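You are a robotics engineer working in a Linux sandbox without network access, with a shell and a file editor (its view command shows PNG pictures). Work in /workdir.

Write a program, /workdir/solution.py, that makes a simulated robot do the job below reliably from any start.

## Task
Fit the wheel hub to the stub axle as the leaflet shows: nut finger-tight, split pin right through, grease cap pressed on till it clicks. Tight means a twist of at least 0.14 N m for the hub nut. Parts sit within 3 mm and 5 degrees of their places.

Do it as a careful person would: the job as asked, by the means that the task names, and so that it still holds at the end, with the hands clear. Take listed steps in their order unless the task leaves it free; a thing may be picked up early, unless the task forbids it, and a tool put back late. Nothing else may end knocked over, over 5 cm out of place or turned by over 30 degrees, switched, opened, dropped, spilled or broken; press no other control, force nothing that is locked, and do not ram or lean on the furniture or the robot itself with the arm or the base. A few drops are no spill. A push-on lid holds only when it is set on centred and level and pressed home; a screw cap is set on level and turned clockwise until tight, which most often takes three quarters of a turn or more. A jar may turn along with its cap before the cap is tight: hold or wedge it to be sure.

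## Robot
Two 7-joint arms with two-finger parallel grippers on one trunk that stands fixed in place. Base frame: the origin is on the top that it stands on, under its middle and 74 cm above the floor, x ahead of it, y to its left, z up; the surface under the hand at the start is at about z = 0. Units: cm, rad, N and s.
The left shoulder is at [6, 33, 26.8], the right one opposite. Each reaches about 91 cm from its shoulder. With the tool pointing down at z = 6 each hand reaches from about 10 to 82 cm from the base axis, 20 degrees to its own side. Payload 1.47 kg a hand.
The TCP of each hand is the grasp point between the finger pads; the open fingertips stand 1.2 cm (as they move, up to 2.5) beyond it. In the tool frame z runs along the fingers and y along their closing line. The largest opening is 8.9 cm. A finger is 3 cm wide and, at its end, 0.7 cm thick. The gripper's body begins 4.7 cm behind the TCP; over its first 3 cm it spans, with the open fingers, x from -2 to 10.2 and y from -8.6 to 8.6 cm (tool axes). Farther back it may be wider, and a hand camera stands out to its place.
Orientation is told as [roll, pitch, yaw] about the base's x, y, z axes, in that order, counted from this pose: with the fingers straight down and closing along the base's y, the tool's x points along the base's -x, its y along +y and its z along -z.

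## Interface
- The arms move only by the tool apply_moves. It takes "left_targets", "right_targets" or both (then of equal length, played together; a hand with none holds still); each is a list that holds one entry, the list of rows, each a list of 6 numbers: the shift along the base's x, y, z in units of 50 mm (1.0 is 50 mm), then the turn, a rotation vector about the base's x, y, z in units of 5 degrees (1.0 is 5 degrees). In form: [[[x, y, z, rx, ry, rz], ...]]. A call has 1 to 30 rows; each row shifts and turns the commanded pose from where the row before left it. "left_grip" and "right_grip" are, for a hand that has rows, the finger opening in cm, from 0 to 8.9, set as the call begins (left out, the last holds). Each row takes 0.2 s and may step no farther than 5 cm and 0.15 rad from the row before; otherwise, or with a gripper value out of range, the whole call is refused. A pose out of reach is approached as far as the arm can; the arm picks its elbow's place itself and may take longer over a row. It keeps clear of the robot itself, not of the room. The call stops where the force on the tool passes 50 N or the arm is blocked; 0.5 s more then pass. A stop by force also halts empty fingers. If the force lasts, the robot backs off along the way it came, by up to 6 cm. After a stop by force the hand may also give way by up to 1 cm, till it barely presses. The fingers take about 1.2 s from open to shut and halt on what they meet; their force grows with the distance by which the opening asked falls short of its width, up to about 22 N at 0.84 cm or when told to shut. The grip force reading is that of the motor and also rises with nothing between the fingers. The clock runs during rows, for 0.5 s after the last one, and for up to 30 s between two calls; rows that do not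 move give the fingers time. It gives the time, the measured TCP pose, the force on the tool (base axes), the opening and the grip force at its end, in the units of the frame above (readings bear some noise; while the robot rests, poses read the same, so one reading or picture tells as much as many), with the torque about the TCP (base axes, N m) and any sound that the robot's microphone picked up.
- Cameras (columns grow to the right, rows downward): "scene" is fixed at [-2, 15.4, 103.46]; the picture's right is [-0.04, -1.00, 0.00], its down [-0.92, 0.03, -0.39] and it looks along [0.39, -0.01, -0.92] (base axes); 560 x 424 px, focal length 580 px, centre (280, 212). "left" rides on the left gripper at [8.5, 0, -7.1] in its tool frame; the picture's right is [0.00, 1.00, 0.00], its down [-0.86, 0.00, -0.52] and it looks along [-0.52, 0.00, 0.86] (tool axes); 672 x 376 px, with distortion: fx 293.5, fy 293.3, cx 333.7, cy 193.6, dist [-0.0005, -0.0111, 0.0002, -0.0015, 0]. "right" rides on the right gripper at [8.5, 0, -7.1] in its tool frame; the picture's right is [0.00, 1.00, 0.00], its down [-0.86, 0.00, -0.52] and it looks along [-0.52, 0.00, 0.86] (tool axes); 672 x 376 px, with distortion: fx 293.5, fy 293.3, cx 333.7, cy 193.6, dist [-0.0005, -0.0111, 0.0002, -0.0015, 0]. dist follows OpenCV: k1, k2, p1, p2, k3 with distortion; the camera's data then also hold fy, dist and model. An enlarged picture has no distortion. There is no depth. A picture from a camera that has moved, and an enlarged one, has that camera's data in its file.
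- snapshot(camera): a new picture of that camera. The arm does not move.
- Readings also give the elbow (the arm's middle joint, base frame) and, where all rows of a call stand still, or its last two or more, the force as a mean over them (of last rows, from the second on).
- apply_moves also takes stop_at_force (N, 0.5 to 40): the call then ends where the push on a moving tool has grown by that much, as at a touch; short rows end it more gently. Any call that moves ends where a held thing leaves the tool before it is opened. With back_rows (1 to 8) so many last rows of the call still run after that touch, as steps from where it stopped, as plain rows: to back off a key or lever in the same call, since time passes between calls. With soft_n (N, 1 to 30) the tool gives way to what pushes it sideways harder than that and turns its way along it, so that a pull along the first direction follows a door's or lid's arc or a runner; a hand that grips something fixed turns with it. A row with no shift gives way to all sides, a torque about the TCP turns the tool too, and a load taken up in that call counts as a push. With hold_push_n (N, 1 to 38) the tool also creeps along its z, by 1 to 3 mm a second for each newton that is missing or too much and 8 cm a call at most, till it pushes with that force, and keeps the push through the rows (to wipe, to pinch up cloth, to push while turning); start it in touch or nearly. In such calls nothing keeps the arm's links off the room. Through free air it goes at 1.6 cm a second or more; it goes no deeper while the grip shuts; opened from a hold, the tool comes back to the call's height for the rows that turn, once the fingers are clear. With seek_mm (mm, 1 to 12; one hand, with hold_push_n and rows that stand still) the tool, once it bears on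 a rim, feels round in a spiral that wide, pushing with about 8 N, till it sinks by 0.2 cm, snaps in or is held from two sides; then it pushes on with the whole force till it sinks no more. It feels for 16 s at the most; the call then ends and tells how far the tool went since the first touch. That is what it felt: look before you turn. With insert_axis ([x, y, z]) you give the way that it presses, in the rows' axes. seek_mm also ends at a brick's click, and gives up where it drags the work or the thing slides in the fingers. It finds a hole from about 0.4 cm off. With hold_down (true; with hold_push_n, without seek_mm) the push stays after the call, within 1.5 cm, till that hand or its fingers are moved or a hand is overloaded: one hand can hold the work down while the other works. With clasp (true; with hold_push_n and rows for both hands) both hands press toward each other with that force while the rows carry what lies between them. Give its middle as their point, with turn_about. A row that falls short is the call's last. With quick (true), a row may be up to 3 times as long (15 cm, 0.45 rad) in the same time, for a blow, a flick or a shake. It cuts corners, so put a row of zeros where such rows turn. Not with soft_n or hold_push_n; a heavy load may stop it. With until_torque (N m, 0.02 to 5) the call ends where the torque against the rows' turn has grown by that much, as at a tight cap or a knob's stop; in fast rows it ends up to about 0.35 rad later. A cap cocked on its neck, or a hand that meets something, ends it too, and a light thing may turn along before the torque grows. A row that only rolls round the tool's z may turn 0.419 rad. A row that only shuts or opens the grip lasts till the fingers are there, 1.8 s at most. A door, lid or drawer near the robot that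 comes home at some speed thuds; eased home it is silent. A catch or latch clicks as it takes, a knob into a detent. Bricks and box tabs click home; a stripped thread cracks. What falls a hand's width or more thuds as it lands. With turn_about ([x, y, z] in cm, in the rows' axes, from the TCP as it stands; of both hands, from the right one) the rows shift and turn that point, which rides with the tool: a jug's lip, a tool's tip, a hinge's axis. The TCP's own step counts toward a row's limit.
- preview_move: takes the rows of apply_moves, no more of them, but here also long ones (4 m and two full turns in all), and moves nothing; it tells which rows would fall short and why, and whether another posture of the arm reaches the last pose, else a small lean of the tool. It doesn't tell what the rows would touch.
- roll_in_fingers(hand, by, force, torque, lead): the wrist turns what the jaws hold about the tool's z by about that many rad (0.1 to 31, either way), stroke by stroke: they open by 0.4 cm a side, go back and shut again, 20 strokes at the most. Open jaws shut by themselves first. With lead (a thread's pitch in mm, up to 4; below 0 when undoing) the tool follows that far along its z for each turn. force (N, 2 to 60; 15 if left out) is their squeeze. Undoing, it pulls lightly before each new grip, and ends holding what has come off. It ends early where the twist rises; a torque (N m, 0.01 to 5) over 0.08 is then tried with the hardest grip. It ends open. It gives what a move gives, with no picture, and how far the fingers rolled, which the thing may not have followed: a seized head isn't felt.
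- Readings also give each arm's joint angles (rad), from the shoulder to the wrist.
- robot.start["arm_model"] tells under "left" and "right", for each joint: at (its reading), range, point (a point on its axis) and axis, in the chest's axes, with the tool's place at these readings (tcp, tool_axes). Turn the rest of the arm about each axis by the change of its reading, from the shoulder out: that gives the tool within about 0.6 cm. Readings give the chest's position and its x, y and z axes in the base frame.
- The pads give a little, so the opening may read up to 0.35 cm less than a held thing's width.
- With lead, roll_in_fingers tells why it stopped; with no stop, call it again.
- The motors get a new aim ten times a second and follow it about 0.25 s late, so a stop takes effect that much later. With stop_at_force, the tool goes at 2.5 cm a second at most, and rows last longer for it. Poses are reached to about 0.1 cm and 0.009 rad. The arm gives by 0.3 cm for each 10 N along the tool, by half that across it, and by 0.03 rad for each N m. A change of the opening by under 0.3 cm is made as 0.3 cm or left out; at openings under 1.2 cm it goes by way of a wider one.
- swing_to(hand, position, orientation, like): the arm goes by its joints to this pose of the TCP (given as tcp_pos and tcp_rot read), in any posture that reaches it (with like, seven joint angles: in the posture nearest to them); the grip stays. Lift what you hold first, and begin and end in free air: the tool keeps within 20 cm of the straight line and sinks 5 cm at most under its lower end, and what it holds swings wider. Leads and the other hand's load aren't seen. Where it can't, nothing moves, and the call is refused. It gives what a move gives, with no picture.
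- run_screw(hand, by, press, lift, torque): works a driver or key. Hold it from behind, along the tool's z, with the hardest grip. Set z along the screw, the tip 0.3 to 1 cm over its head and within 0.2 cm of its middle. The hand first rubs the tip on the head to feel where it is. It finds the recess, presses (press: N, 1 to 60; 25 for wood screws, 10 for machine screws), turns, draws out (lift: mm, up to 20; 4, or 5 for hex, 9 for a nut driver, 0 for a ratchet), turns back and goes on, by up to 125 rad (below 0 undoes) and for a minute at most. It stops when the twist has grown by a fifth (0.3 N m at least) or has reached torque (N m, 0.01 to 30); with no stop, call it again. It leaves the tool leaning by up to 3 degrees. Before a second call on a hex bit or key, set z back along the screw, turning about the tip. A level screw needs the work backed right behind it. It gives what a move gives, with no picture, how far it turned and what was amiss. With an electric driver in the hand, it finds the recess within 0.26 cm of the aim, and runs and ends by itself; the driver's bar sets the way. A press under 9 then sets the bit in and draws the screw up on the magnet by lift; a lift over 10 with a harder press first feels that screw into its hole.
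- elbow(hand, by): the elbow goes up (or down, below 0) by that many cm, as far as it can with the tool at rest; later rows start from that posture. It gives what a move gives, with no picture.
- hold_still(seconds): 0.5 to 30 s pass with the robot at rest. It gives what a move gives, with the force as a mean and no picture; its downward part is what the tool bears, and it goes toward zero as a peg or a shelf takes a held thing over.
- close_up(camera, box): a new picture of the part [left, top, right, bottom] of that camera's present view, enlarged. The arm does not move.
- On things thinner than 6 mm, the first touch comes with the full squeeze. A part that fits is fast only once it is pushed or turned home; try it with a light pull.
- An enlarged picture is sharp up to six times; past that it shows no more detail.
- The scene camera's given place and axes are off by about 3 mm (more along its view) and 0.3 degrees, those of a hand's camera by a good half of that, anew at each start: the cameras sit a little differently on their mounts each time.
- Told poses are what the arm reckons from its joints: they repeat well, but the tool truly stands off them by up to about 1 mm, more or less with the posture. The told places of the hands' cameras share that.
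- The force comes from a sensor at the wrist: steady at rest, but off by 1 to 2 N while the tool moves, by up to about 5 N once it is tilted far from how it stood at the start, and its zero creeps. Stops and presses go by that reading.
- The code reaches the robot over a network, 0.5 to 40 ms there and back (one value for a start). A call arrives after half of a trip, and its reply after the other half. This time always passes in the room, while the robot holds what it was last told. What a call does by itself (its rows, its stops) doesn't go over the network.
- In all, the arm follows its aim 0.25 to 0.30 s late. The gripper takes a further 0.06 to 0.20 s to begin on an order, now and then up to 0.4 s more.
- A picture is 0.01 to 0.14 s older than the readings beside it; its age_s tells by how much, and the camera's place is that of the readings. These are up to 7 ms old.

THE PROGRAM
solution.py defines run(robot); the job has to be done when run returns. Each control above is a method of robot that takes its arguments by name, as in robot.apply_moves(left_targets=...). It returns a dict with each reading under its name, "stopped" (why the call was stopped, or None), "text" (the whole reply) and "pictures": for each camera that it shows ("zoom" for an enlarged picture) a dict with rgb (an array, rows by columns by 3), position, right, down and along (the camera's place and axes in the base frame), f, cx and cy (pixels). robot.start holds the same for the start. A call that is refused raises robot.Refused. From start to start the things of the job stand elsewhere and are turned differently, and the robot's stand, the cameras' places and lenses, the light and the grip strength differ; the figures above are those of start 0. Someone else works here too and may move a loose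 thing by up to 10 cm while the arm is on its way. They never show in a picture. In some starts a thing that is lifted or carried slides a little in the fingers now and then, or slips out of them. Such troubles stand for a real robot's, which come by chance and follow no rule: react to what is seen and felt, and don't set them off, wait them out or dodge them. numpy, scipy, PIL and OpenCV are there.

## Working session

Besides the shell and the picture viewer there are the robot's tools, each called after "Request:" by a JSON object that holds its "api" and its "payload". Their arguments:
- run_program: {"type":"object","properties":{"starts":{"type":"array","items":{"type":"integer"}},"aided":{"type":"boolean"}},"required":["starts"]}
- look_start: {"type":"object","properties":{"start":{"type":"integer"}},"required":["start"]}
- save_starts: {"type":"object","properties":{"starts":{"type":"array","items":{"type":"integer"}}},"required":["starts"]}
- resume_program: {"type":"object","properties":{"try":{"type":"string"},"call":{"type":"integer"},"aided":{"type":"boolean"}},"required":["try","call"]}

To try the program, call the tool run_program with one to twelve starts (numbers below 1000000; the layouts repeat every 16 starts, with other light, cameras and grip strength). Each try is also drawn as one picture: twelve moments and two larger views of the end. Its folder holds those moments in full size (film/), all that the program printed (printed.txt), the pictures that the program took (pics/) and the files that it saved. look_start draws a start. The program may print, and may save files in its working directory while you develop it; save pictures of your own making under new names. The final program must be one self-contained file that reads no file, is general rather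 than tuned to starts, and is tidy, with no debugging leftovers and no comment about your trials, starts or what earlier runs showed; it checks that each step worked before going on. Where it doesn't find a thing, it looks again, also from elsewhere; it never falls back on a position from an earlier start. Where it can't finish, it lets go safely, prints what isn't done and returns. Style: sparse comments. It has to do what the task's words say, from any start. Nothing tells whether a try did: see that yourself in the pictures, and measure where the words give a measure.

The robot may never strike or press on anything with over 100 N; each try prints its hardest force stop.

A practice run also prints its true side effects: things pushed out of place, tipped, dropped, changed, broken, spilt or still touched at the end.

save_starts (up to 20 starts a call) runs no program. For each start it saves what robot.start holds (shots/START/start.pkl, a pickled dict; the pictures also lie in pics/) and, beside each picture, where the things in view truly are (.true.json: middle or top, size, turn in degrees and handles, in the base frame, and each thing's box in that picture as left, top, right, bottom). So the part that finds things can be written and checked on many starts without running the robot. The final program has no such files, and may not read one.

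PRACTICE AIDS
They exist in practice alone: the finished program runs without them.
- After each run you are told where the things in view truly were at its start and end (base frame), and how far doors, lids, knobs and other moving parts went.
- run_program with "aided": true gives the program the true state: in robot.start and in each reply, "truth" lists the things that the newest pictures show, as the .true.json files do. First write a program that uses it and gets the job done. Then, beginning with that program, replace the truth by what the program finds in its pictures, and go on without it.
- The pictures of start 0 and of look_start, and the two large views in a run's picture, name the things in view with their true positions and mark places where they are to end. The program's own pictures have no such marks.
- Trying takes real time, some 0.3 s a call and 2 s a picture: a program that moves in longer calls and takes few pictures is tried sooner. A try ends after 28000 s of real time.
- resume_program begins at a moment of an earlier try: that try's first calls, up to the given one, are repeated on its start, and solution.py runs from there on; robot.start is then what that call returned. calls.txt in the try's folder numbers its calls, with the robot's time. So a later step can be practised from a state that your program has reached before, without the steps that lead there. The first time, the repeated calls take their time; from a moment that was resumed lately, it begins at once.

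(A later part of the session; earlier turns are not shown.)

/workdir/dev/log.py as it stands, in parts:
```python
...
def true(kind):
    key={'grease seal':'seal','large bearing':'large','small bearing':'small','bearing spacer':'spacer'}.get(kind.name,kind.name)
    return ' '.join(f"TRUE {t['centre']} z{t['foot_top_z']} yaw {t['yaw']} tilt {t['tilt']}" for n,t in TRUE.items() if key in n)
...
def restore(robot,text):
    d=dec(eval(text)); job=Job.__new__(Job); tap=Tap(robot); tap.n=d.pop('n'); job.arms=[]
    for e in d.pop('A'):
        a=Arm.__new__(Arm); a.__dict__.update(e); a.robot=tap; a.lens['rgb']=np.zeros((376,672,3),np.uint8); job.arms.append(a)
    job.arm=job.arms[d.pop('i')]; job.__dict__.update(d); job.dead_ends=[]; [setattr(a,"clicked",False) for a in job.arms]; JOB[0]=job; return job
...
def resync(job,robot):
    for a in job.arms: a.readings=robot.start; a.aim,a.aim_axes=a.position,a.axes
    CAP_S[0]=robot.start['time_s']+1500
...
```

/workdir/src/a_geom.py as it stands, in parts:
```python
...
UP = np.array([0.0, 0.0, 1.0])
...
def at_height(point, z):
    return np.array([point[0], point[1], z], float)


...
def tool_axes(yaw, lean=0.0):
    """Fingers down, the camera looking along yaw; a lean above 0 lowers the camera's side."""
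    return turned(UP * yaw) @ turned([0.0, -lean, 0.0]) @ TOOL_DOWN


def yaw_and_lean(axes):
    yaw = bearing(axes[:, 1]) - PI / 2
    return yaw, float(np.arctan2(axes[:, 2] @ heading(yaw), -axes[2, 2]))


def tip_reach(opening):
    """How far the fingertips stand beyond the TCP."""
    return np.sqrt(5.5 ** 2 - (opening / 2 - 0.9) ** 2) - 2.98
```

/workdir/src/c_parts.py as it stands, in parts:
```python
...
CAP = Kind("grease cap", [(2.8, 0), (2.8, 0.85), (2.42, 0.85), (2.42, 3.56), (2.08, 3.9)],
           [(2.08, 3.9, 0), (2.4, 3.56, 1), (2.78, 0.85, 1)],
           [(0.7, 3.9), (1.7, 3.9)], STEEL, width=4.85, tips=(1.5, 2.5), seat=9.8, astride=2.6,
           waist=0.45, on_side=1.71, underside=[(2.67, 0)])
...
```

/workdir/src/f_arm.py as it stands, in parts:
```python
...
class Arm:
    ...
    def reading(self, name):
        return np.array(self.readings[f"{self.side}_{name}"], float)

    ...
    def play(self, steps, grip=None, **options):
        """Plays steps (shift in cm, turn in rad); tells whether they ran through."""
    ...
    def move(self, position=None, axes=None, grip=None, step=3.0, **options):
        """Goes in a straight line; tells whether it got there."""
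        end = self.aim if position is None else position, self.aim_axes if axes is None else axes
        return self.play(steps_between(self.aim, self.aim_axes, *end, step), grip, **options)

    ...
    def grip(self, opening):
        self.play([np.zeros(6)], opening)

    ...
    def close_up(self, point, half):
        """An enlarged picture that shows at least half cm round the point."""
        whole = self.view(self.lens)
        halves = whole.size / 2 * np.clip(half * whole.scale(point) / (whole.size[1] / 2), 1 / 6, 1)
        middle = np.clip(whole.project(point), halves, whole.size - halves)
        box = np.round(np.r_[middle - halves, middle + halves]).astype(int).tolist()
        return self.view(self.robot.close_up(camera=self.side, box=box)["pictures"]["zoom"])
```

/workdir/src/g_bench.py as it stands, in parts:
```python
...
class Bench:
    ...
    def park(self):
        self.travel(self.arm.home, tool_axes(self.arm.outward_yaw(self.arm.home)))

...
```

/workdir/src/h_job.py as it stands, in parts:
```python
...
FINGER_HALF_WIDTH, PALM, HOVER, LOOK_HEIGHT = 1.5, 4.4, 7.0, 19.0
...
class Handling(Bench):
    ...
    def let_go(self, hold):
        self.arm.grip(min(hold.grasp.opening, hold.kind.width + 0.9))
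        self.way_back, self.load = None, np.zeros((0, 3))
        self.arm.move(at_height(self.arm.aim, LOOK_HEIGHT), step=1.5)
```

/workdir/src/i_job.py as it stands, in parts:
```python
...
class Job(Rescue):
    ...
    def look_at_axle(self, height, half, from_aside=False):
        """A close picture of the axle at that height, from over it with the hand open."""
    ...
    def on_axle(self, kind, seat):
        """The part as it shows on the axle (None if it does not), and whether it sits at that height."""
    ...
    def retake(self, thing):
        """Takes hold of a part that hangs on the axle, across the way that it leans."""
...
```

```bash
cd /workdir && cat src/f_arm.py
```

```text
# ---------------------------------------------------------------- the arms

ROW_SHIFT, ROW_TURN = 5.0, np.radians(5)
SHOULDER_HEIGHT, WRIST_BACK, WRIST_OFFSET, WRIST_RANGE = 26.8, 24.7, 7.6, 2.9
UPPER_ARM, FOREARM = np.array([29.3, 5.25]), np.array([34.25, 7.75])
STRETCH, LINK_RADIUS, ELBOW_FOLDED = (10.5, 63.5), 5.5, 3.12
WIDE_OPEN, MILD_LEAN = 8.9, 0.4


def steps_between(start, start_axes, end, end_axes, step):
    shift, turn = end - start, turn_between(start_axes, end_axes)
    count = int(max(1, np.ceil(np.linalg.norm(shift) / step), np.ceil(np.linalg.norm(turn) / 0.14)))
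    return [np.r_[shift, turn] / count] * count


class Arm:
    """One arm with its camera. It keeps track of the commanded pose, which the rows build on."""

    def __init__(self, robot, side):
        self.robot, self.side = robot, side
        self.base = np.array([6.0, 33.0 if side == "left" else -33.0, 0.0])
        self.column = column(self.base, 6.8, SHOULDER_HEIGHT + 6)
        self.mirror = np.array([-1, 1, -1, 1, -1, 1, -1]) if side == "left" else np.ones(7)
        self.readings = robot.start
        self.aim, self.aim_axes = self.position, self.axes
        self.lens = robot.start["pictures"][side]
        place, axes = camera_pose(self.lens)
        self.mount = self.axes.T @ (place - self.position), self.axes.T @ axes
        self.mount_error = np.zeros(6)
        self.bench = bench_tint(self.lens["rgb"])
        self.home = self.base + 25 * heading(bearing(self.position - self.base)) + 60 * UP
        self.axle, self.clicked = None, False

    def reading(self, name):
        return np.array(self.readings[f"{self.side}_{name}"], float)

    @property
    def position(self):
        return self.reading("tcp_pos")

    @property
    def axes(self):
        return Rotation.from_euler("xyz", self.reading("tcp_rot")).as_matrix() @ TOOL_DOWN

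    @property
    def opening(self):
        return float(self.reading("opening"))

    @property
    def stopped(self):
        return self.readings.get("stopped")

    def play(self, steps, grip=None, **options):
        """Plays steps (shift in cm, turn in rad); tells whether they ran through."""
        if grip is not None:
            options[f"{self.side}_grip"] = float(np.clip(grip, 0, WIDE_OPEN))
        for first in range(0, len(steps), 30):
            part = np.array(steps[first:first + 30], float)
            rows = (part / np.repeat([ROW_SHIFT, ROW_TURN], 3)).tolist()
            self.readings = self.robot.apply_moves(**{f"{self.side}_targets": [rows]}, **options)
            self.clicked |= any(sound in self.readings["text"] for sound in ("snap", "click"))
            start, shift = self.aim, part[:, :3].sum(0)
            self.aim = start + shift
            for step in part:
                self.aim_axes = turned(step[3:]) @ self.aim_axes
            if self.stopped or "hold_push_n" in options or not self.at(self.aim, self.aim_axes, 0.5):
                if "on the row's line" in (self.stopped or "") and shift.any():
                    self.aim = start + shift * ((self.position - start) @ shift) / (shift @ shift)
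                if not self.at(self.aim, self.aim_axes, 0.25):
                    self.aim = self.position
                if not self.at(self.position, self.aim_axes, 0.25):
                    self.aim_axes = self.axes
                if "left the tool" in (self.stopped or ""):
                    raise Dropped("a part slipped out of the fingers")
                return False
        return True

    def at(self, position, axes, within):
        turn = np.linalg.norm(turn_between(self.axes, axes))
        return np.linalg.norm(self.position - position) < within and turn < within / 12

    def move(self, position=None, axes=None, grip=None, step=3.0, **options):
        """Goes in a straight line; tells whether it got there."""
        end = self.aim if position is None else position, self.aim_axes if axes is None else axes
        return self.play(steps_between(self.aim, self.aim_axes, *end, step), grip, **options)

    def trim(self):
        """In free air: makes up for what the measured pose lacks of the aim; tells whether it is there."""
        position, axes = self.aim, self.aim_axes
        if self.at(position, axes, 0.07):
            return True
        self.aim, self.aim_axes = self.position, self.axes
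        return self.move(position, axes)

    def shift(self, by, **options):
        return self.move(self.aim + by, **options)

    def roll(self, angle, step=0.4, rise=0.0, **options):
        count = int(max(1, np.ceil(abs(angle) / step)))
        return self.play([np.array([0, 0, rise, 0, 0, angle]) / count] * count, **options)

    def grip(self, opening):
        self.play([np.zeros(6)], opening)

    def polar(self, position, axes):
        """A pose as the wrist's azimuth, distance and height about the arm's base, its roll and the tool's lean."""
        wrist = position - WRIST_BACK * axes[:, 2] - self.base
        yaw, lean = yaw_and_lean(axes)
        return np.array([bearing(wrist), flat(wrist), wrist[2], wrap(bearing(wrist) - yaw - PI), lean])

    def from_polar(self, azimuth, distance, height, roll, lean):
        axes = tool_axes(azimuth - roll - PI, lean)
        return self.base + distance * heading(azimuth) + height * UP + WRIST_BACK * axes[:, 2], axes

    def posture(self, position, axes):
        """Joint angles for the pose with the arm in one upright plane, points along the arm, and its stretch."""
        down = axes[:, 2]
        hand = position - WRIST_BACK * down - self.base
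        a, b = np.linalg.norm(UPPER_ARM), np.linalg.norm(FOREARM)
        offset = unit(np.cross(down, np.cross(heading(bearing(hand)), down)))
        for _ in range(6):
            wrist = hand - WRIST_OFFSET * offset
            ahead, out, up = heading(bearing(wrist)), flat(wrist), wrist[2] - SHOULDER_HEIGHT
            stretch = np.hypot(out, up)
            d = np.clip(stretch, b - a + 0.1, a + b - 0.1)
            rake = np.arctan2(out, up) - np.arccos((a * a + d * d - b * b) / (2 * a * d))
            shoulder = rake - bearing(UPPER_ARM)
            elbow = np.arccos((a * a + b * b - d * d) / (2 * a * b)) - bearing(UPPER_ARM) - bearing(FOREARM)
            forearm = ahead * np.sin(elbow - shoulder) - UP * np.cos(elbow - shoulder)
            offset = unit(offset + 0.9 * unit(forearm - (forearm @ down) * down))
        roll = self.polar(position, axes)[3]
        joints = np.array([bearing(wrist), shoulder, 0, PI - elbow,
                           angle_about(forearm, np.cross(UP, ahead), np.cross(offset, down)),
                           np.arctan2(forearm @ offset, forearm @ down),
                           roll + wrap(angle_about(down, offset, axes[:, 0]) - roll)])
        root = SHOULDER_HEIGHT * UP
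        corners = np.array([root, root + a * (np.cos(rake) * UP + np.sin(rake) * ahead), wrist, hand])
        links = self.base + np.linspace(corners[:-1], corners[1:], 8).reshape(-1, 3)
        return joints * self.mirror, links, stretch * (1 if hand @ ahead > 0 else -1)

    def can_take(self, position, axes):
        """Whether the pose is in reach, with the wrist off its stops and not stretched out straight."""
        joints, _, stretch = self.posture(position, axes)
        roll = max(abs(joints[6]), abs(self.polar(position, axes)[3]))
        return STRETCH[0] < stretch < STRETCH[1] and roll <= WRIST_RANGE and abs(joints[4]) < 1.4 and joints[5] > 0.15

    def strain(self, position, axes):
        """What speaks against the posture: a wrist stretched out straight, an elbow folded tight."""
        joints = self.posture(position, axes)[0]
        leans = flat(axes[:, 2]) > 0.05
        return 5 * max(0, 0.55 - joints[5]) * leans + 3 * max(0, joints[3] - 2.88) + 25 * max(0, joints[3] - ELBOW_FOLDED)

    def clearance(self, position, axes, points, solids):
        """The least gap between the solids and the arm, or the points that ride with its tool."""
        joints, links, _ = self.posture(position, axes)
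        gap = min(clearance(position + points @ axes.T, solids + [self.column]), clearance(links, solids) - LINK_RADIUS)
        if joints[3] > ELBOW_FOLDED:
            swung_out = np.array([self.base + turned(UP * turn) @ (links[1] - self.base) for turn in (-0.8, -0.4, 0.4, 0.8)])
            gap = min(gap, clearance(swung_out, solids) - LINK_RADIUS - 3)
        return gap

    def solids(self):
        """This arm as something that the other has to keep clear of."""
        return [column(self.base, 12.5, 60), column(self.position, 11.0, 110, self.position[2] - 3)]

    def arc(self, position, axes, height, radius):
        """Poses round the arm's base, at that height and within the radius, that end over the given pose."""
        (yaw, lean), (end_yaw, end_lean) = yaw_and_lean(self.aim_axes), yaw_and_lean(axes)
        stops = [self.polar(at_height(place, height), tool_axes(*angles)) for place, angles in (
            (self.aim, (yaw, lean)), (self.aim, (yaw, np.clip(lean, -MILD_LEAN, MILD_LEAN))),
            (position, (end_yaw, np.clip(end_lean, -MILD_LEAN, MILD_LEAN))), (position, (end_yaw, end_lean)))]
        stops[2:2] = [np.minimum(stop, [np.inf, radius, np.inf, np.inf, np.inf]) for stop in stops[1:3]]
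        way = [stops[0]]
        for start, end in zip(stops, stops[1:]):
            change = np.abs(end - start)
            turn = abs((end - start) @ [1, 0, 0, -1, 0]) + change[4]
            length = np.hypot(change[0] * max(start[1], end[1]), change[1])
            way += list(np.linspace(start, end, int(np.ceil(max(length / 3.5, turn / 0.13) - 1e-3)) + 1)[1:])
        way = np.array(way + [stops[-1]] * (len(way) == 1))
        ceiling = SHOULDER_HEIGHT + np.sqrt(np.maximum((STRETCH[1] - 1) ** 2 - (way[:, 1] - WRIST_OFFSET) ** 2, 0))
        ends = [self.polar(self.aim, self.aim_axes)[2], self.polar(position, axes)[2]]
        way[:, 2] = np.minimum(way[:, 2], np.maximum(ceiling, min(ends)))
        return [self.from_polar(*values) for values in way]

    def follow(self, poses, **options):
        poses = [(self.aim, self.aim_axes)] + poses
        return self.play([step for a, b in zip(poses, poses[1:]) for step in steps_between(*a, *b, 4.5)], **options)

    def swing(self, position, axes):
        """Goes there by the joints, ending with the arm in one upright plane; tells whether it got there."""
        try:
            self.readings = self.robot.swing_to(
                hand=self.side, position=position.tolist(), like=self.posture(position, axes)[0].tolist(),
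                orientation=Rotation.from_matrix(axes @ TOOL_DOWN).as_euler("xyz").tolist())
        except self.robot.Refused:
            return False
        there = self.at(position, axes, 0.4)
        self.aim, self.aim_axes = (position, axes) if there else (self.position, self.axes)
        return there and not self.stopped

    def straighten(self):
        """Brings the elbow back into the arm's plane and the wrist off its stop, where they have strayed."""
        pose = self.polar(self.aim, self.aim_axes)
        strays = np.abs(self.reading("joint angles") - self.posture(self.aim, self.aim_axes)[0])
        if abs(pose[4]) < MILD_LEAN + 0.05 and (strays[2] > 0.2 or strays[6] > 0.5):
            pose[3] = np.clip(pose[3], -WRIST_RANGE, WRIST_RANGE)
            self.swing(*self.from_polar(*pose))

    def outward_yaw(self, point):
        """The yaw that puts the camera on the far side of the point, with the wrist in the middle of its range."""
        return bearing(point - self.base) + PI

    def holding(self):
        return self.opening > 0.12 and self.reading("finger_force") > 1.0

    def view(self, picture):
        pose = self.position + self.axes @ self.mount[0], self.axes @ self.mount[1]
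        return View(picture, pose, self.mount_error, self.bench)

    def snapshot(self):
        return self.view(self.robot.snapshot(camera=self.side)["pictures"][self.side])

    def close_up(self, point, half):
        """An enlarged picture that shows at least half cm round the point."""
        whole = self.view(self.lens)
        halves = whole.size / 2 * np.clip(half * whole.scale(point) / (whole.size[1] / 2), 1 / 6, 1)
        middle = np.clip(whole.project(point), halves, whole.size - halves)
        box = np.round(np.r_[middle - halves, middle + halves]).astype(int).tolist()
        return self.view(self.robot.close_up(camera=self.side, box=box)["pictures"]["zoom"])
```

```bash
cd /workdir && ls runs/063_start134* && sed -n 460,476p runs/063_start134*/calls.txt | cut -c1-600; grep -n "snap\|click" runs/063_*/log.txt | cut -c1-220
```

```text
calls.txt
film
film.png
log.txt
pics
printed.txt
solution.py
state_bearingspacer.txt
state_centringring.txt
state_greasecap.txt
state_greaseseal.txt
state_hubnut.txt
state_largebearing.txt
state_nutlock.txt
state_smallbearing.txt
state_splitpin.txt
state_thrustwasher.txt
state_wheelhub.txt
views.pkl
460 723.7 s apply_moves
461 725.1 s apply_moves
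462 726.1 s apply_moves
463 726.1 s close_up
464 727.0 s apply_moves
465 727.8 s apply_moves
466 731.5 s apply_moves
467 732.7 s apply_moves
468 734.1 s apply_moves
469 734.1 s close_up
470 735.1 s apply_moves
471 736.7 s apply_moves
472 737.5 s apply_moves
473 740.1 s apply_moves
474 741.1 s apply_moves
475 744.5 s apply_moves
476 745.9 s apply_moves
runs/063_start124/log.txt:158: 724.3    #441 apply_moves [35.11, -26.96, 15.98] F [-6.8, -1.9, 20.0] ['heard: snap']
runs/063_start125/log.txt:187:1040.5    #592 apply_moves [29.67, -8.5, 15.95] F [-5.2, -4.8, 19.4] ['heard: snap']
runs/063_start126/log.txt:148: 621.2    #407 apply_moves [34.11, 19.77, 16.01] F [-7.3, 2.2, 20.6] ['heard: snap']
runs/063_start127/log.txt:154: 679.0    #429 apply_moves [33.32, -12.01, 15.88] F [-6.0, -5.2, 19.8] ['heard: snap']
runs/063_start128/log.txt:134: 532.6    #365 apply_moves [34.14, 12.68, 15.97] F [-5.8, 4.3, 21.4] ['heard: snap']
runs/063_start129/log.txt:160: 678.8    #449 apply_moves [33.34, -18.97, 15.97] F [-6.6, -4.5, 19.9] ['heard: snap']
runs/063_start130/log.txt:153: 647.3    #431 apply_moves [35.11, -26.93, 15.98] F [-7.7, -1.4, 21.4] ['heard: snap']
runs/063_start131/log.txt:155: 674.9    #441 apply_moves [25.05, 22.98, 15.97] F [-6.7, 3.3, 19.9] ['heard: snap']
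runs/063_start132/log.txt:141: 603.4    #399 apply_moves [36.92, -15.45, 16.02] F [-6.9, -3.2, 19.9] ['heard: snap']
runs/063_start133/log.txt:127: 518.9    #348 apply_moves [34.05, 19.79, 15.98] F [-7.4, 3.4, 19.9] ['heard: snap']
runs/063_start134/log.txt:169: 731.5    #467 apply_moves [36.59, -15.6, 13.6] F [0.1, -0.7, 0.6] ['heard: snap']
runs/063_start136/log.txt:251:1359.1    #743 apply_moves [36.89, -15.55, 16.0] F [-4.1, -3.3, 18.2] ['heard: snap']
```

```bash
cd /workdir && cat src/h_job.py
```

```text
# ---------------------------------------------------------------- taking and holding

FINGER_HALF_WIDTH, PALM, HOVER, LOOK_HEIGHT = 1.5, 4.4, 7.0, 19.0


@dataclass
class Grasp:
    """A way to take a part; turn counts from the part's yaw where that matters, shift goes towards the camera."""
    kind: Kind
    arm: Arm
    turn: float
    lean: float = 0.0
    shift: float = 0.0
    by_wall = False

    @property
    def width(self):
        return self.kind.squeeze or self.kind.width

    @property
    def opening(self):
        return self.kind.width + (1.2 if self.kind.radius < 2.6 or self.kind is HUB else 1.5)

    @property
    def on_ground(self):
        return self.kind.tips[0] == 0 and not self.by_wall

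    def yaw(self, thing):
        return self.turn + (thing.yaw if self.kind.marks else 0)

    def slant(self):
        """How much higher than their lowest corner the fingertips cross the part."""
        return (FINGER_HALF_WIDTH + self.shift * np.sign(self.lean)) * abs(np.sin(self.lean))

    def pose(self, thing):
        axes = tool_axes(self.yaw(thing), self.lean)
        crossing = thing.foot + (self.kind.tips[0] + self.slant()) * UP
        return crossing + axes @ [self.shift, 0, -tip_reach(self.width)], axes

    def resembles(self, other):
        return self.arm is other.arm and self.lean == other.lean and abs(wrap(self.turn - other.turn)) < 0.6


class WallGrasp(Grasp):
    """For a bearing with its small end up, whose cone slips out of a grip across it: one finger's corner goes into the bore.

    Here shift, 1 or -1, tells on which side the wall is taken."""
    by_wall, width, opening = True, 0.78, 1.9

    def pose(self, thing):
        out, way = self.shift * heading(self.turn + PI / 2), np.sign(self.lean)
        axes = turned(0.14 * np.cross(out, UP)) @ tool_axes(self.turn, self.lean)
        bore = 1.345 if self.kind is LARGE else 0.9
        corner = thing.centre + bore * out - 0.26 * way * heading(self.turn) + (self.kind.height / 2 - 0.62) * UP
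        return corner - axes @ [way * FINGER_HALF_WIDTH, -self.shift * self.width / 2, tip_reach(self.width)], axes


def grasps(arm, kind):
    """The ways to take such a part, each with what speaks against it."""
    if kind is PIN:
        ways = [(turn, lean * way, 1.25 * way) for turn, way in ((0, 1), (PI, -1)) for lean in (0, -0.15, -0.3)]
    else:
        turns = np.arange(0, 2 * PI, PI / 2 if kind is HUB else PI / 36)
        shifts = (0,) if kind is HUB else (0, 0.4, 0.8, -0.4, -0.8)
        ways = product(turns, (0, 0.1, 0.2, 0.3, 0.4, -0.12), shifts)
    for way in ways:
        grasp = Grasp(kind, arm, *way)
        if kind.tips[0] + grasp.slant() <= kind.tips[1]:
            askew = abs(wrap(grasp.turn, PI / 3)) if kind is NUT else 0.1 * grasp.turn if kind is PIN else 0
            yield 8 * abs(grasp.lean) + (kind is not PIN) * abs(grasp.shift) + 6 * askew + 6 * (kind is LARGE), grasp
    if kind is LARGE:
        for way in product(np.arange(0, 2 * PI, PI / 18), (-0.65, 0.65), (1, -1)):
            yield 2.0 * (way[1] > 0), WallGrasp(kind, arm, *way)


@dataclass
class Hold:
    """How a part sits in the hand: its foot and its axes in the tool's frame."""
    grasp: Grasp
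    offset: np.ndarray
    axes: np.ndarray

    @property
    def kind(self):
        return self.grasp.kind

    def foot(self, arm):
        return arm.position + arm.axes @ self.offset

    def tool_pose(self, foot, yaw):
        """Where the tool has to be for the part to stand upright there."""
        axes = turned(UP * yaw) @ self.axes.T
        return foot - axes @ self.offset, axes

    def points(self):
        return self.offset + self.kind.hull @ self.axes.T


def refine(view, kind, foot, axes, frame, spread, shape=np.eye(3), hidden_by=None):
    """Fits the part's pose; spread bounds its shifts and tilts along the frame's axes and its turn about its own."""
    outline = kind.outline(view, foot, axes)
    outline = Outline(outline.points @ shape, outline.tangents @ shape)
    if hidden_by:
        outline = outline.pick(~hidden_by.hides(view.place, foot + outline.points @ axes.T))

    def pose(v):
        return foot + frame @ v[:3], turned(frame[:, :2] @ v[3:5]) @ axes @ turned(UP * v[5])

    fitted = pose(fit([(view, outline)], pose, np.maximum(spread, 1e-4)))
    return sharpness(view, outline, *fitted), *fitted


def best(fits):
    return max(fits, key=lambda entry: entry[0])


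def measure_hold(arm, view, hold):
    """The hold as the picture shows it now, or None where the part does not show between the fingers."""
    kind, foot, axes = hold.kind, hold.foot(arm), arm.axes @ hold.axes
    ahead, across, down = arm.axes.T
    squash = arm.opening / kind.width if kind.squeeze else 1
    shape = hold.axes.T @ np.diag([1, squash, 1]) @ hold.axes
    rims = kind.outline(view, foot, axes) if kind is PIN else circles(kind.rims, bearing((view.place - foot) @ axes))
    rims = Outline(rims.points @ shape, rims.tangents @ shape)

    def attempt(along, sink, pitch, tilt):
        pitched, found = turned(across * pitch) @ axes, foot
        for span, step in ((along, 0.1), (0.1, 0.03)):
            feet = lattice(found, (span, min(span, sink)), step, ahead, down)
            tops = (feet + kind.height * pitched[:, 2] - arm.position) @ arm.axes
            on_pads = abs(tops[:, 0]) < FINGER_HALF_WIDTH + 0.3 + 0.3 * kind.height
            on_pads &= tops[:, 2] < tip_reach(arm.opening) + 0.1
            found = feet[np.where(on_pads, search(view, rims, feet, 0.6 * step, pitched), -1).argmax()]
        if kind.marks:
            turns = np.linspace(-0.2, 0.2, 21) if kind in (PIN, HUB) else np.arange(-0.5, 0.5, 0.03) * kind.period
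            pitched = max((pitched @ turned(UP * turn) for turn in turns),
                          key=lambda turn: search(view, kind.marks, [found], 0.04, turn)[0])
        spread = [along, 0.06, max(sink, 0.02), 0, tilt, 0.1 * bool(kind.marks)]
        return refine(view, kind, found, pitched, arm.axes, spread, shape)

    if hold.grasp.by_wall:
        feet = [place_rims(view, kind.rims, foot - sag * UP, 0.6) for sag in (0, 0.2)]
        spread = [0.2, 0.2, 0.08, 0.04, 0.04, 0]
        quality, foot, axes = best(refine(view, kind, foot, axes, np.eye(3), spread) for foot in feet)
    else:
        as_taken = attempt(1.2 if kind is PIN else 0.2, 0, 0, 0.005)
        slid = best(attempt(1.2, 1.0, pitch, 0.1) for pitch in (0, 0.15, -0.15, 0.35, -0.35))
        quality, foot, axes = slid if slid[0] > as_taken[0] + 0.12 else as_taken
    return Hold(hold.grasp, arm.axes.T @ (foot - arm.position), arm.axes.T @ axes) if quality > 0.3 else None


class Handling(Bench):
    """Taking parts up, carrying them and putting them down."""

    def __init__(self, robot):
        super().__init__(robot)
        self.way_back, self.last_seen = None, None

    def plan_grasp(self, thing, tried):
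        """The best way to take the thing with either arm, if there is room for one."""
        kind, ways = thing.kind, []
        for arm in self.arms:
            outward = arm.outward_yaw(thing.foot)
            for cost, grasp in grasps(arm, kind):
                roll = abs(wrap(outward - grasp.yaw(thing)))
                cost += 0.15 * roll + sum(3 * grasp.resembles(other) + 0.7 * (other.arm is arm) for other in tried)
                ways.append((cost + (0 if arm is self.arm else 4 if arm.axle is not None else 5), grasp))
        solids = {arm: self.obstacles(arm, thing) for arm in self.arms}
        if self.arm.position[2] < 50:
            solids[self.other(self.arm)][-1] = column(self.arm.home, 11.0, 110, 57)
        least, chosen = np.inf, None
        for cost, grasp in sorted(ways, key=lambda way: way[0]):
            if cost >= least:
                break
            arm, (position, axes) = grasp.arm, grasp.pose(thing)
            hover = position - HOVER * axes[:, 2]
            if not (arm.can_take(position, axes) and arm.can_take(hover, axes)):
                continue
            cost += arm.strain(position, axes)
            points, crowding = hand_points([grasp.opening, grasp.width]), 0
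            cost += np.clip(-3 * clearance(position + points @ axes.T, MAST_FITTINGS), 0, 6)
            for place in (position, (position + hover) / 2, hover, hover + 4 * UP, hover + 8 * UP):
                gap = arm.clearance(place, axes, points, solids[arm])
                crowding = max(crowding, np.interp(gap, [-0.6, 0, 0.3, 0.8, 2], [30, 8, 3, 0.8, 0], left=np.inf))
                if cost + crowding >= least:
                    break
            else:
                least, chosen = cost + crowding, grasp
        return chosen

    def approach(self, kind, tried):
        """Brings the open hand over the part and looks at it closely; gives the part and the grasp."""
        for _ in range(4):
            thing = self.loose[kind]
            grasp = self.plan_grasp(thing, tried)
            if grasp is None:
                break
            tried.append(grasp)
            self.use(grasp.arm)
            position, axes = grasp.pose(thing)
            self.travel(position - HOVER * axes[:, 2], axes, grasp.opening)
            view = self.arm.close_up(thing.middle + kind.height * 0.6 * UP, max(thing.radius, 2) + 1.3)
            seen = recognise(view, kind, thing.foot, 1.4, 0.02 if kind is PIN else 0.15)
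            if seen.quality < 0.35:
                break
            if kind.marks:
                seen.yaw = thing.yaw + wrap(seen.yaw - thing.yaw, kind.period)
            self.loose[kind] = seen
            if flat(seen.foot - thing.foot) < 0.6 and abs(seen.yaw - thing.yaw) < 0.2:
                return seen, grasp
            tried.pop()
        self.last_seen = self.loose.pop(kind).middle
        raise Trouble(f"the {kind.name} cannot be taken where it was seen")

    def pick(self, kind, tried):
        """Takes the part off the bench; low parts are taken with the fingertips felt down to the ground."""
        thing, grasp = self.approach(kind, tried)
        arm = self.arm
        position, axes = grasp.pose(thing)
        down, draw_in = axes[:, 2], tip_reach(grasp.width) - tip_reach(grasp.opening)
        if not arm.move(position - (HOVER - 1) * down, axes):
            raise Trouble(f"the hand could not get at the {kind.name}")
        feel = (draw_in + 0.45) * grasp.on_ground
        through = (arm.move(position - 0.8 * down, step=0.5, stop_at_force=5) and arm.trim()
                   and arm.move(position + feel * down, step=0.12, stop_at_force=2.5))
        short = (position - arm.position) @ down + draw_in * grasp.on_ground
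        self.last_seen = None
        del self.loose[kind]
        if not through and (not arm.stopped or short > (0.35 if feel else 0.2)):
            arm.shift(-HOVER * down)
            raise Trouble(f"the hand could not get at the {kind.name}")
        if not through:
            arm.shift(-max(draw_in + 0.04, 0) * down * (kind is not PIN))
            thing.foot[2] += short * abs(down[2]) * grasp.on_ground
        elif feel:
            arm.move(position)
        hold = self.take_hold(thing, grasp)
        self.way_back = arm.aim, arm.aim_axes, grasp.opening
        if kind.squeeze:
            with suppress(Dropped):  # squashed rubber settles in the fingers as it comes off the bench
                arm.shift(-0.4 * down)
        if not (arm.holding() and arm.shift(-HOVER * down, step=1.5)):
            raise Trouble(f"the {kind.name} could not be lifted")
        return hold

    def take_hold(self, thing, grasp):
        arm, kind = self.arm, thing.kind
        with suppress(Dropped):
            arm.grip(kind.squeeze)
        least = HUB.width + 0.3 if kind is RING else grasp.width - min(0.8, grasp.width / 2)
        if not (arm.holding() and least < arm.opening < grasp.width + 0.5):
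            arm.grip(grasp.opening)
            arm.shift(-HOVER * arm.aim_axes[:, 2])
            raise Trouble(f"the fingers missed the {kind.name}")
        offset = arm.axes.T @ (thing.foot - arm.position) * [1, grasp.by_wall, 1]
        axes = turned(thing.tilt) @ turned(UP * (thing.yaw if kind.marks else grasp.yaw(thing)))
        hold = Hold(grasp, offset, arm.axes.T @ axes)
        self.load, arm.clicked = hold.points(), False
        return hold

    def put_back(self):
        """Sets down what the hand holds, where it came from if that can be reached, and lets go."""
        arm = self.arm
        with suppress(Dropped):
            arm.play([np.zeros(6)] * 6)
            if arm.holding():
                opening = arm.opening + 1.2
                if self.way_back:
                    position, axes, opening = self.way_back
                    try:
                        self.travel(position - HOVER * axes[:, 2], axes)
                    except HeldUp:
                        position = at_height(arm.aim, 2.5)
                    arm.move(position, step=0.3, stop_at_force=3)
                arm.grip(opening)
                arm.shift(-HOVER * arm.aim_axes[:, 2])
        self.way_back, self.load = None, np.zeros((0, 3))

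    def check_hold(self, hold):
        arm, kind = self.arm, hold.kind
        if arm.holding():
            centre = hold.foot(arm) + arm.axes @ hold.axes @ [EYE_TO_MIDDLE * (kind is PIN), 0, kind.height * 0.6]
            hold = measure_hold(arm, arm.close_up(centre, max(kind.radius, 2.0) + 0.8), hold)
            if hold:
                return hold
        raise Trouble(f"the {kind.name} is not in the hand as it should be")

    def line_up(self, hold, foot, yaw):
        """Measures the part in the hand and sets it upright there, until no more than a small move is left."""
        for _ in range(3):
            hold = self.check_hold(hold)
            position, axes = hold.tool_pose(foot, yaw)
            close = self.arm.at(position, axes, 0.4)
            self.arm.move(position, axes, step=0.5)
            if close:
                break
        self.arm.trim()
        return hold

    def awkwardness(self, position, axes):
        """What speaks against that pose of the hand near the axle."""
        arm = self.arm
        gap = arm.clearance(at_height(position, 11), axes, hand_points([6.0]), self.room)
        roll = abs(arm.posture(position, axes)[0][6])
        return 0.3 * roll + arm.strain(position, axes) + max(0, 2 - gap) + 50 * (not arm.can_take(position, axes))

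    def bring(self, hold, place, yaws):
        """Brings the part to place(yaw) at the best of the yaws and measures it there; gives the hold and the yaw."""
        yaw = min(yaws, key=lambda yaw: yaws[yaw] + self.awkwardness(*hold.tool_pose(place(yaw), yaw)))
        self.travel(*hold.tool_pose(place(yaw), yaw))
        return self.line_up(hold, place(yaw), yaw), yaw

    def let_go(self, hold):
        self.arm.grip(min(hold.grasp.opening, hold.kind.width + 0.9))
        self.way_back, self.load = None, np.zeros((0, 3))
        self.arm.move(at_height(self.arm.aim, LOOK_HEIGHT), step=1.5)
```

```bash
cd /workdir && cat dev/log.py; cat dev/rs; cat dev/go_on.py; cat mk.sh
```

```text
import pickle,functools,traceback
np.set_printoptions(precision=2,suppress=True,linewidth=200)
LOG=open('log.txt','w'); JOB=[None]; VIEWS=[]; TRUE={}
def L(*a): print(f"{JOB[0].arm.readings.get('time_s',0):6.1f}" if JOB[0] else '',*a,file=LOG,flush=True)
def short(x):
    if isinstance(x,Kind): return x.name
    if isinstance(x,Thing): return f'<{x.kind.name} {x.foot} {np.degrees(x.yaw):.1f} q{x.quality:.2f}'+(f' t{np.degrees(np.linalg.norm(x.tilt)):.0f}>' if np.linalg.norm(x.tilt)>0.01 else '>')
    if isinstance(x,Grasp): return f'<{x.arm.side}{" WALL"*x.by_wall} turn {np.degrees(x.turn):.0f} lean {x.lean} shift {x.shift}>'
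    if isinstance(x,Hold): return f'<hold {x.offset} pitch {np.degrees(np.arctan2(x.axes[0,2],-x.axes[2,2])):.1f} yaw {np.degrees(np.arctan2(x.axes[1,0],-x.axes[0,0])):.1f}>'
    if isinstance(x,Reach): return f'<{x.arm and x.arm.side} {x.position} {np.degrees(yaw_and_lean(x.axes))} w{x.width:.1f} {np.array(x.stroke)[:2]}>'
    if isinstance(x,Arm): return x.side
    if isinstance(x,View): return ''
    if isinstance(x,(tuple,list)): return ' '.join(short(y) for y in x)
    if isinstance(x,float): return f'{x:.2f}'
    return str(x)
def state(a=None):
    a=a or JOB[0].arm; return f"p{a.position} F{a.reading('ft_force')} Mz{a.reading('moment')[2]} o{a.opening} g{a.reading('finger_force')}"
def true(kind):
    key={'grease seal':'seal','large bearing':'large','small bearing':'small','bearing spacer':'spacer'}.get(kind.name,kind.name)
    return ' '.join(f"TRUE {t['centre']} z{t['foot_top_z']} yaw {t['yaw']} tilt {t['tilt']}" for n,t in TRUE.items() if key in n)
def spy(owner,name,extra=None):
    f=getattr(owner,name) if owner else globals()[name]
    @functools.wraps(f)
    def g(*a,**k):
        try: r=f(*a,**k)
        except Trouble as e:
            if not getattr(e,'told',0): L('TROUBLE in',name,':',e,state()); print('TROUBLE',JOB[0].arm.readings.get('time_s'),e); e.told=1
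            raise
        if extra is not False: L(name,'->',short(r),extra(*a) if extra else '')
        return r
    setattr(owner,name,g) if owner else globals().__setitem__(name,g)
_init=Job.__init__
class Tap:
    def __init__(s,r): s.r=r; s.start=r.start; s.Refused=r.Refused; s.n=0
    def __getattr__(s,n):
        def call(**k):
            s.n+=1
            try: r=getattr(s.r,n)(**k)
            except s.Refused as e: L('   refused',n,str(e)[:200]); raise
            t=r.get('truth') or []
            for x in (t['things'] if isinstance(t,dict) else t): TRUE[x['name']]=x
            odd=[l[:150] for l in r['text'].split('\n') if any(w in l for w in('heard','out of reach','stopped','left the','slip'))]
            side='left' if 'left_targets' in k or k.get('hand')=='left' else 'right'
            if odd: L(f'   #{s.n}',n,r.get(side+'_tcp_pos'),'F',r.get(side+'_ft_force'),[o.replace('the force on the tool changed by as much as was asked','touch').split('; the comm')[0] for o in odd])
            return r
        return call
def init(s,robot): _init(s,Tap(robot)); JOB[0]=s
Job.__init__=init
_cu=Arm.close_up
def cu(s,*a):
    v=_cu(s,*a); VIEWS.append((s.robot.n,s.bench,s.position,s.axes,s.opening,{k:x for k,x in v.__dict__.items() if k not in('tint','bare','smoothed','rgb','blue','light')})); pickle.dump(VIEWS,open('views.pkl','wb')); return v
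Arm.close_up=cu
Q=[]
_rf=refine
def refine(*a,**k):
    r=_rf(*a,**k); Q.append((r[0],r[1],np.degrees(np.arccos(min(1,r[2][2,2]))))); return r
def qs():
    if not Q: return ''
    f=lambda q:f'{q[0]:.2f}{q[1]}t{q[2]:.0f}'
    s='A'+f(Q[0])+(' B'+f(max(Q[1:],key=lambda q:q[0])) if Q[1:] else ''); Q.clear(); return s
N=lambda: f'#{JOB[0].arm.robot.n}'
spy(Bench,'calibrate',lambda s:f'{s.arm.side} {s.arm.axle} {np.degrees(s.hole):.1f} {s.arm.mount_error*[1,1,1,100,100,100]}')
spy(Bench,'look_round',lambda s:f'{N()} missing {[k.name for k in s.to_fit if k not in s.loose]}')
spy(Bench,'note',lambda s,t:N()+short(t))
for n in('travel','touch'): spy(Bench,n,False)
for n in('recover','take','seize'): spy(Job,n,False)
spy(Job,'carry_to_open',lambda *a:N()); spy(Job,'plan_shove'); spy(Job,'shove',lambda *a:N()+state()); spy(Job,'track_down',lambda s,k,n,*a:N()+' '+true(k)); spy(None,'fit_stray',lambda v,k,p,sp,*a:f'{N()} n{len(v)} at {p} span {sp:.1f}')
spy(Job,'plan_snatch'); spy(Job,'turn_up',lambda *a:N()+state()); spy(Job,'tip_rest',lambda *a:N()+state()); spy(Job,'set_down',lambda s,p,o:f'{N()} at {p} {np.degrees(yaw_and_lean(s.arm.aim_axes))}')
spy(Bench,'get_free',lambda s:state()+str(s.arm.reading('joint angles'))); spy(Job,'retake',lambda *a:state())
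spy(Job,'plan_grasp'); spy(Job,'approach',lambda s,k,t:N()+' '+true(k)); spy(Job,'pick',lambda *a:state())
spy(None,'measure_hold',lambda a,v,h:f'{N()} {qs()} o{a.opening} g{a.reading("finger_force")} was {h.offset} '+true(h.kind))
spy(None,'axle_in',lambda v,a:f'from {a}')
spy(Job,'lower',lambda s,h,y:f'foot {h.foot(s.arm)-s.arm.axle} '+state())
spy(Job,'on_axle',lambda s,k,z:f'{N()} {qs()} '+true(k)); spy(Job,'nip_up',lambda *a:state()); spy(Job,'put_back',lambda s:N())
for n in('slide_on','tighten','fit_nut','fit_cap','bring','check_hold'): spy(Job,n,False)
spy(Job,'pin_in_hole',lambda s:N()+qs()+true(PIN)); spy(Job,'fit_pin',False); spy(Job,'insert_pin',lambda *a:state())
for n in('press_down','nudge','push'): spy(Job,n,lambda *a:N())
spy(Job,'fit',lambda s,k:f'======== {k.name} {N()}')

def enc(x):
    if isinstance(x,Kind): return ('@kind',x.name)
    if isinstance(x,Thing): return ('@thing',enc(x.kind),x.foot.tolist(),float(x.yaw),float(x.quality),[float(t) for t in x.tilt])
    if isinstance(x,Solid): return ('@solid',x.normals.tolist(),x.offsets.tolist())
    if isinstance(x,np.ndarray): return ('@arr',x.tolist(),x.shape)
    if isinstance(x,dict): return ('@dict',[(enc(k),enc(v)) for k,v in x.items()])
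    if isinstance(x,(list,tuple)): return ('@list',[enc(y) for y in x])
    return x.item() if isinstance(x,np.generic) else x
def dec(x):
    if not isinstance(x,tuple): return x
    t=x[0]
    if t=='@kind': return next(k for k in ORDER if k.name==x[1])
    if t=='@thing': return Thing(dec(x[1]),np.array(x[2]),*x[3:])
    if t=='@solid': return Solid(np.array(x[1]),np.array(x[2]))
    if t=='@arr': return np.array(x[1]).reshape(x[2])
    if t=='@dict': return {dec(k):dec(v) for k,v in x[1]}
    return [dec(y) for y in x[1]]
def dump(job,name):
    d={k:v for k,v in job.__dict__.items() if k not in('arms','arm')}; d['i']=job.arms.index(job.arm); d['n']=job.arm.robot.n; d['A']=[]
    for a in job.arms:
        e={k:v for k,v in a.__dict__.items() if k not in('robot','readings','lens')}; e['lens']={k:v for k,v in a.lens.items() if k!='rgb'}
        e['readings']={k:v for k,v in a.readings.items() if k not in('pictures','truth')}; d['A'].append(e)
    open(f'state_{name}.txt','w').write(repr(enc(d)))
def restore(robot,text):
    d=dec(eval(text)); job=Job.__new__(Job); tap=Tap(robot); tap.n=d.pop('n'); job.arms=[]
    for e in d.pop('A'):
        a=Arm.__new__(Arm); a.__dict__.update(e); a.robot=tap; a.lens['rgb']=np.zeros((376,672,3),np.uint8); job.arms.append(a)
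    job.arm=job.arms[d.pop('i')]; job.__dict__.update(d); job.dead_ends=[]; [setattr(a,"clicked",False) for a in job.arms]; JOB[0]=job; return job
_fit=Job.fit
def fit_(s,k):
    dump(s,k.name.split()[-2]+k.name.split()[-1]); L('state',k.name,N()); return _fit(s,k)
Job.fit=fit_
_run=run
def run(robot):
    try: _run(robot)
    except Exception as e:
        L('CRASH',traceback.format_exc()[-900:]); print('CRASH',repr(e)[:100])
CAP_S=[1800]
_tg=Tap.__getattr__
def tg(s,n):
    if JOB[0] and JOB[0].arm.readings.get('time_s',0)>CAP_S[0]: raise RuntimeError('time cap')
    return _tg(s,n)
Tap.__getattr__=tg
def truth_of(kind):
    key={'grease seal':'seal','large bearing':'large','small bearing':'small','bearing spacer':'spacer'}.get(kind.name,kind.name)
    return next((t for n,t in TRUE.items() if key in n),None)
def resync(job,robot):
    for a in job.arms: a.readings=robot.start; a.aim,a.aim_axes=a.position,a.axes
    CAP_S[0]=robot.start['time_s']+1500
_pw=Bench.plan_way
def pw(s,p,ax,pts,so):
    r=_pw(s,p,ax,pts,so)
    if r[0]<0.3: L(f'tight way gap {r[0]:.1f} start {s.arm.clearance(*r[1][0],pts,so):.1f}',s.arm.side,s.arm.aim,'->',p)
    return r
Bench.plan_way=pw
#!/bin/bash
# rs RUN statename driver.py : builds a resume program; prints the call to resume at
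cd /workdir; f=$(ls runs/$1*/state_*$2*.txt | head -1)
python3 - "$f" <<'P'
import sys,re
t=open(sys.argv[1]).read(); open('/workdir/tmp/state.py','w').write('\nSTATE='+repr(t)+'\n'); print(sys.argv[1],'call',re.search(r"\('n', (\d+)\)",t).group(1))
P
./mk.sh dev/log.py tmp/state.py ${3:-dev/go_on.py}


def run(robot):
    job = restore(robot, STATE)
    try:
        for kind in list(job.to_fit): job.fit(kind)
    except Trouble as trouble: print('Stopped', trouble)
    job.park()
#!/bin/bash
cd /workdir
python3 - "$@" <<'P'
import sys,glob,ast
parts=[open(f).read().strip('\n') for f in sorted(glob.glob('src/*.py'))]
s='\n\n\n'.join(parts)+'\n'+''.join(open(f).read() for f in sys.argv[1:])
ast.parse(s); open('solution.py','w').write(s)
P
```

```bash
cd /workdir && cat > dev/cap_x.py <<'E'


def run(robot):
    job = restore(robot, STATE)
    resync(job, robot)
    arm = job.arm
    def tell(what):
        print(what, arm.position, arm.reading("ft_force"), arm.opening, [l for l in arm.readings["text"].split("\n") if "heard" in l or "stop" in l])
    job.look_at_axle(12, 4); print(true(CAP))
    over = arm.axle + (CAP.seat + CAP.height + tip_reach(0) + 0.4) * UP
    arm.move(at_height(over, arm.aim[2]), tool_axes(yaw_and_lean(arm.aim_axes)[0]))
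    arm.grip(0)
    arm.move(over)
    print("axle", arm.axle, "over", over)
    arm.move(over - 1.0 * UP, step=0.1, stop_at_force=2.5); tell("touch")
    arm.move(over)
    for force in (20, 30, 38):
        arm.play([np.zeros(6)] * 10, hold_push_n=force); tell(force)
    arm.move(over)
    arm.move(over - 1.0 * UP, step=0.1, stop_at_force=2.5); tell("touch")
    arm.move(at_height(arm.aim, LOOK_HEIGHT), step=1.5)
    job.look_at_axle(12, 4); print(true(CAP))
    job.park()
E
dev/rs 063_start134 greasecap dev/cap_x.py; ls runs | tail -30 | tr '\n' ' '; grep -n "def touch" -A25 src/g_bench.py
```

```text
runs/063_start134/state_greasecap.txt call 422
054_start117 054_start118 054_start119 054_start120 054_start121 054_start122 054_start123 055_start112 055_start113 055_start115 055_start116 056_start113 057_start115 058_start115 059_start115 060_start113 061_start113 062_start113 063_start124 063_start125 063_start126 063_start127 063_start128 063_start129 063_start130 063_start131 063_start132 063_start133 063_start134 063_start136 144:    def touch(self, point):
145-        """The height at which the shut fingertips meet something at about that point."""
146-        arm = self.arm
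147-        yaw = yaw_and_lean(arm.aim_axes)[0]
148-        arm.move(at_height(point, max(arm.aim[2], point[2] + 5)), tool_axes(yaw))
149-        arm.grip(0)
150-        arm.move(point + (tip_reach(0) + 0.7) * UP)
151-        if arm.shift(-1.4 * UP, step=0.1, stop_at_force=2.5):
152-            raise Trouble("nothing was felt under the fingertips")
153-        return arm.position[2] - tip_reach(0)
154-
155-    def viewpoints(self, near):
156-        """Places to look from: over where a thing was, over the axle, then along the bench with either arm."""
157-        along, out = heading(self.hole), heading(self.hole + PI / 2)
158-        first = self.arm
159-        if near is not None:
160-            for height, roll in product((27, 19), (0.0, 2.0, -2.0)):
161-                yaw = first.outward_yaw(near) - roll
162-                yield first, at_height(near - 0.18 * height * heading(yaw), height), tool_axes(yaw)
163-        for arm in (first, self.other(first)):
164-            for aside, ahead in ((0, 0), (22, 8), (-22, 8), (42, 10), (-42, 10)):
165-                place = self.axle + aside * along + ahead * out
166-                for roll in (-2.36, -0.79, 0.79, 2.36):
167-                    yield arm, place + 33 * UP, tool_axes(arm.outward_yaw(place) - roll)
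168-
169-    def tour(self, near):
```

Request:
{"api": "resume_program", "payload": {"try": "063_start134", "call": 468, "aided": true}}

```text
start 134: the program ran to its end; ended at 758 s after 18 calls; force stops 0; side effects: none; picture: runs/064_start134/film.png
truly, at the start (base frame, cm): brown grease seal middle [17.1, -1.2, 0.4], turned 71.0 degrees; large taper bearing middle [44.1, -20.9, 0.8], turned -22.0 degrees; black bearing spacer middle [25.9, -20.8, 1.1], turned 67.0 degrees; wheel hub middle [30.1, -6.7, 2.7], turned -142.0 degrees; small taper bearing middle [37.8, 0.9, 0.7], turned 130.0 degrees; thrust washer middle [64.8, -20.6, 1.5], turned -39.0 degrees; slotted nut lock middle [35.4, -38.2, 0.9], turned 5.0 degrees; split pin middle [69.6, -24.6, 1.5], turned -39.0 degrees; orange centring ring middle [58.0, -26.3, 0.5], turned -162.0 degrees; hub nut middle [36.7, -25.7, 0.5], turned -160.0 degrees; grease cap middle [48.8, -13.5, 1.9], turned -60.0 degrees; leaflet middle [54.7, 10.0, 13.3], turned -50.0 degrees
truly, at the end (base frame, cm): large taper bearing middle [36.8, -15.6, 5.8], turned -111.0 degrees; black bearing spacer middle [36.8, -15.6, 7.6], turned 37.0 degrees; wheel hub middle [36.8, -15.5, 7.8], turned 134.0 degrees; small taper bearing middle [36.8, -15.6, 9.5], turned 88.0 degrees; thrust washer middle [36.8, -15.6, 10.4], turned 19.0 degrees; slotted nut lock middle [36.7, -15.6, 11.9], turned 15.0 degrees; split pin middle [36.7, -15.5, 12.2], turned -45.0 degrees; orange centring ring middle [36.8, -15.5, 8.6], turned -122.0 degrees; hub nut middle [36.8, -15.6, 11.2], turned -15.0 degrees; grease cap middle [36.8, -15.6, 11.8], turned -51.0 degrees
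TRUE [36.7, -15.6, 11.8] z[9.8, 13.7] yaw -51.0 tilt 0
axle [ 36.66 -15.57  -0.07] over [ 36.66 -15.57  16.48]
touch [ 36.67 -15.58  16.06] [ 0.3 -0.9  0.8] 0.0 ["stopped in row 6 (right hand): the force on the tool changed by as much as was asked; the commanded pose now lies on the row's line, as far along as the tool got"]
20 [ 36.82 -15.52  16.04] [-7.7 -4.4 20.8] 0.0 []
30 [ 36.86 -15.48  16.03] [-9.8 -6.3 30.3] 0.0 []
38 [ 36.88 -15.49  16.03] [-12.9  -7.8  37.1] 0.0 []
touch [ 36.81 -15.5   16.05] [-1.4 -1.6  3.9] 0.0 ["stopped in row 3 (right hand): the force on the tool changed by as much as was asked; the commanded pose now lies on the row's line, as far along as the tool got"]
TRUE [36.8, -15.6, 11.8] z[9.8, 13.7] yaw -51.0 tilt 0
```

```bash
cd /workdir && cat > dev/cap_y.py <<'E'


def run(robot):
    job = restore(robot, STATE)
    resync(job, robot)
    arm = job.arm
    def tell(what):
        print(what, arm.position, arm.reading("ft_force"), arm.opening, [l[:90] for l in arm.readings["text"].split("\n") if "heard" in l or "stop" in l])
    thing, sits = job.on_axle(CAP, CAP.seat); print(true(CAP), thing.foot, sits)
    hold = job.retake(thing); tell("held")
    arm.play([np.zeros(6)] * 4); tell("rest")
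    for i in range(8):
        arm.play([[0, 0, 0.04, 0, 0, 0]] + [np.zeros(6)] * 3); tell("pull")
        if arm.reading("ft_force")[2] < -8: break
    arm.close_up(arm.axle + 12 * UP, 4); print(true(CAP))
    arm.move(arm.aim - 0.04 * (i + 1) * UP, step=0.1)
    job.let_go(hold)
    job.look_at_axle(12, 4); print(true(CAP))
    job.park()
E
dev/rs 063_start134 greasecap dev/cap_y.py
```

```text
runs/063_start134/state_greasecap.txt call 422
```

Request:
{"api": "resume_program", "payload": {"try": "063_start134", "call": 468, "aided": true}}

```text
start 134: the program ran to its end; ended at 768 s after 24 calls; force stops 0; side effects: none; picture: runs/065_start134/film.png
truly, at the start (base frame, cm): brown grease seal middle [17.1, -1.2, 0.4], turned 71.0 degrees; large taper bearing middle [44.1, -20.9, 0.8], turned -22.0 degrees; black bearing spacer middle [25.9, -20.8, 1.1], turned 67.0 degrees; wheel hub middle [30.1, -6.7, 2.7], turned -142.0 degrees; small taper bearing middle [37.8, 0.9, 0.7], turned 130.0 degrees; thrust washer middle [64.8, -20.6, 1.5], turned -39.0 degrees; slotted nut lock middle [35.4, -38.2, 0.9], turned 5.0 degrees; split pin middle [69.6, -24.6, 1.5], turned -39.0 degrees; orange centring ring middle [58.0, -26.3, 0.5], turned -162.0 degrees; hub nut middle [36.7, -25.7, 0.5], turned -160.0 degrees; grease cap middle [48.8, -13.5, 1.9], turned -60.0 degrees; leaflet middle [54.7, 10.0, 13.3], turned -50.0 degrees
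truly, at the end (base frame, cm): wheel hub middle [36.7, -15.6, 7.8], turned 133.0 degrees; orange centring ring middle [36.7, -15.6, 8.6], turned -122.0 degrees; grease cap middle [36.7, -15.6, 11.8], turned -51.0 degrees
TRUE [36.7, -15.6, 11.8] z[9.8, 13.7] yaw -51.0 tilt 0 [ 36.64 -15.6    9.73] True
held [ 36.59 -15.64  13.48] [ 0.  -0.4  0.5] 4.88 []
rest [ 36.59 -15.64  13.48] [ 0.3 -0.7  0.1] 4.88 []
pull [ 36.57 -15.65  13.48] [ 1.5  0.1 -2.2] 4.88 []
pull [ 36.57 -15.65  13.48] [ 0.3 -0.5 -2.9] 4.88 []
pull [ 36.58 -15.65  13.48] [ 0.5 -0.6 -3.1] 4.88 []
pull [ 36.57 -15.65  13.49] [ 1.6  0.  -6.3] 4.88 []
pull [ 36.57 -15.65  13.49] [ 1.1  0.  -6.5] 4.88 []
pull [ 36.57 -15.65  13.49] [ 1.  -0.2 -6.4] 4.88 []
pull [ 36.53 -15.63  13.57] [ 1.4  0.3 -7.2] 4.88 []
pull [ 36.53 -15.63  13.57] [ 1.7  0.4 -6.9] 4.88 []
TRUE [36.7, -15.6, 11.8] z[9.9, 13.8] yaw -51.0 tilt 0
TRUE [36.7, -15.6, 11.8] z[9.8, 13.7] yaw -51.0 tilt 0
```

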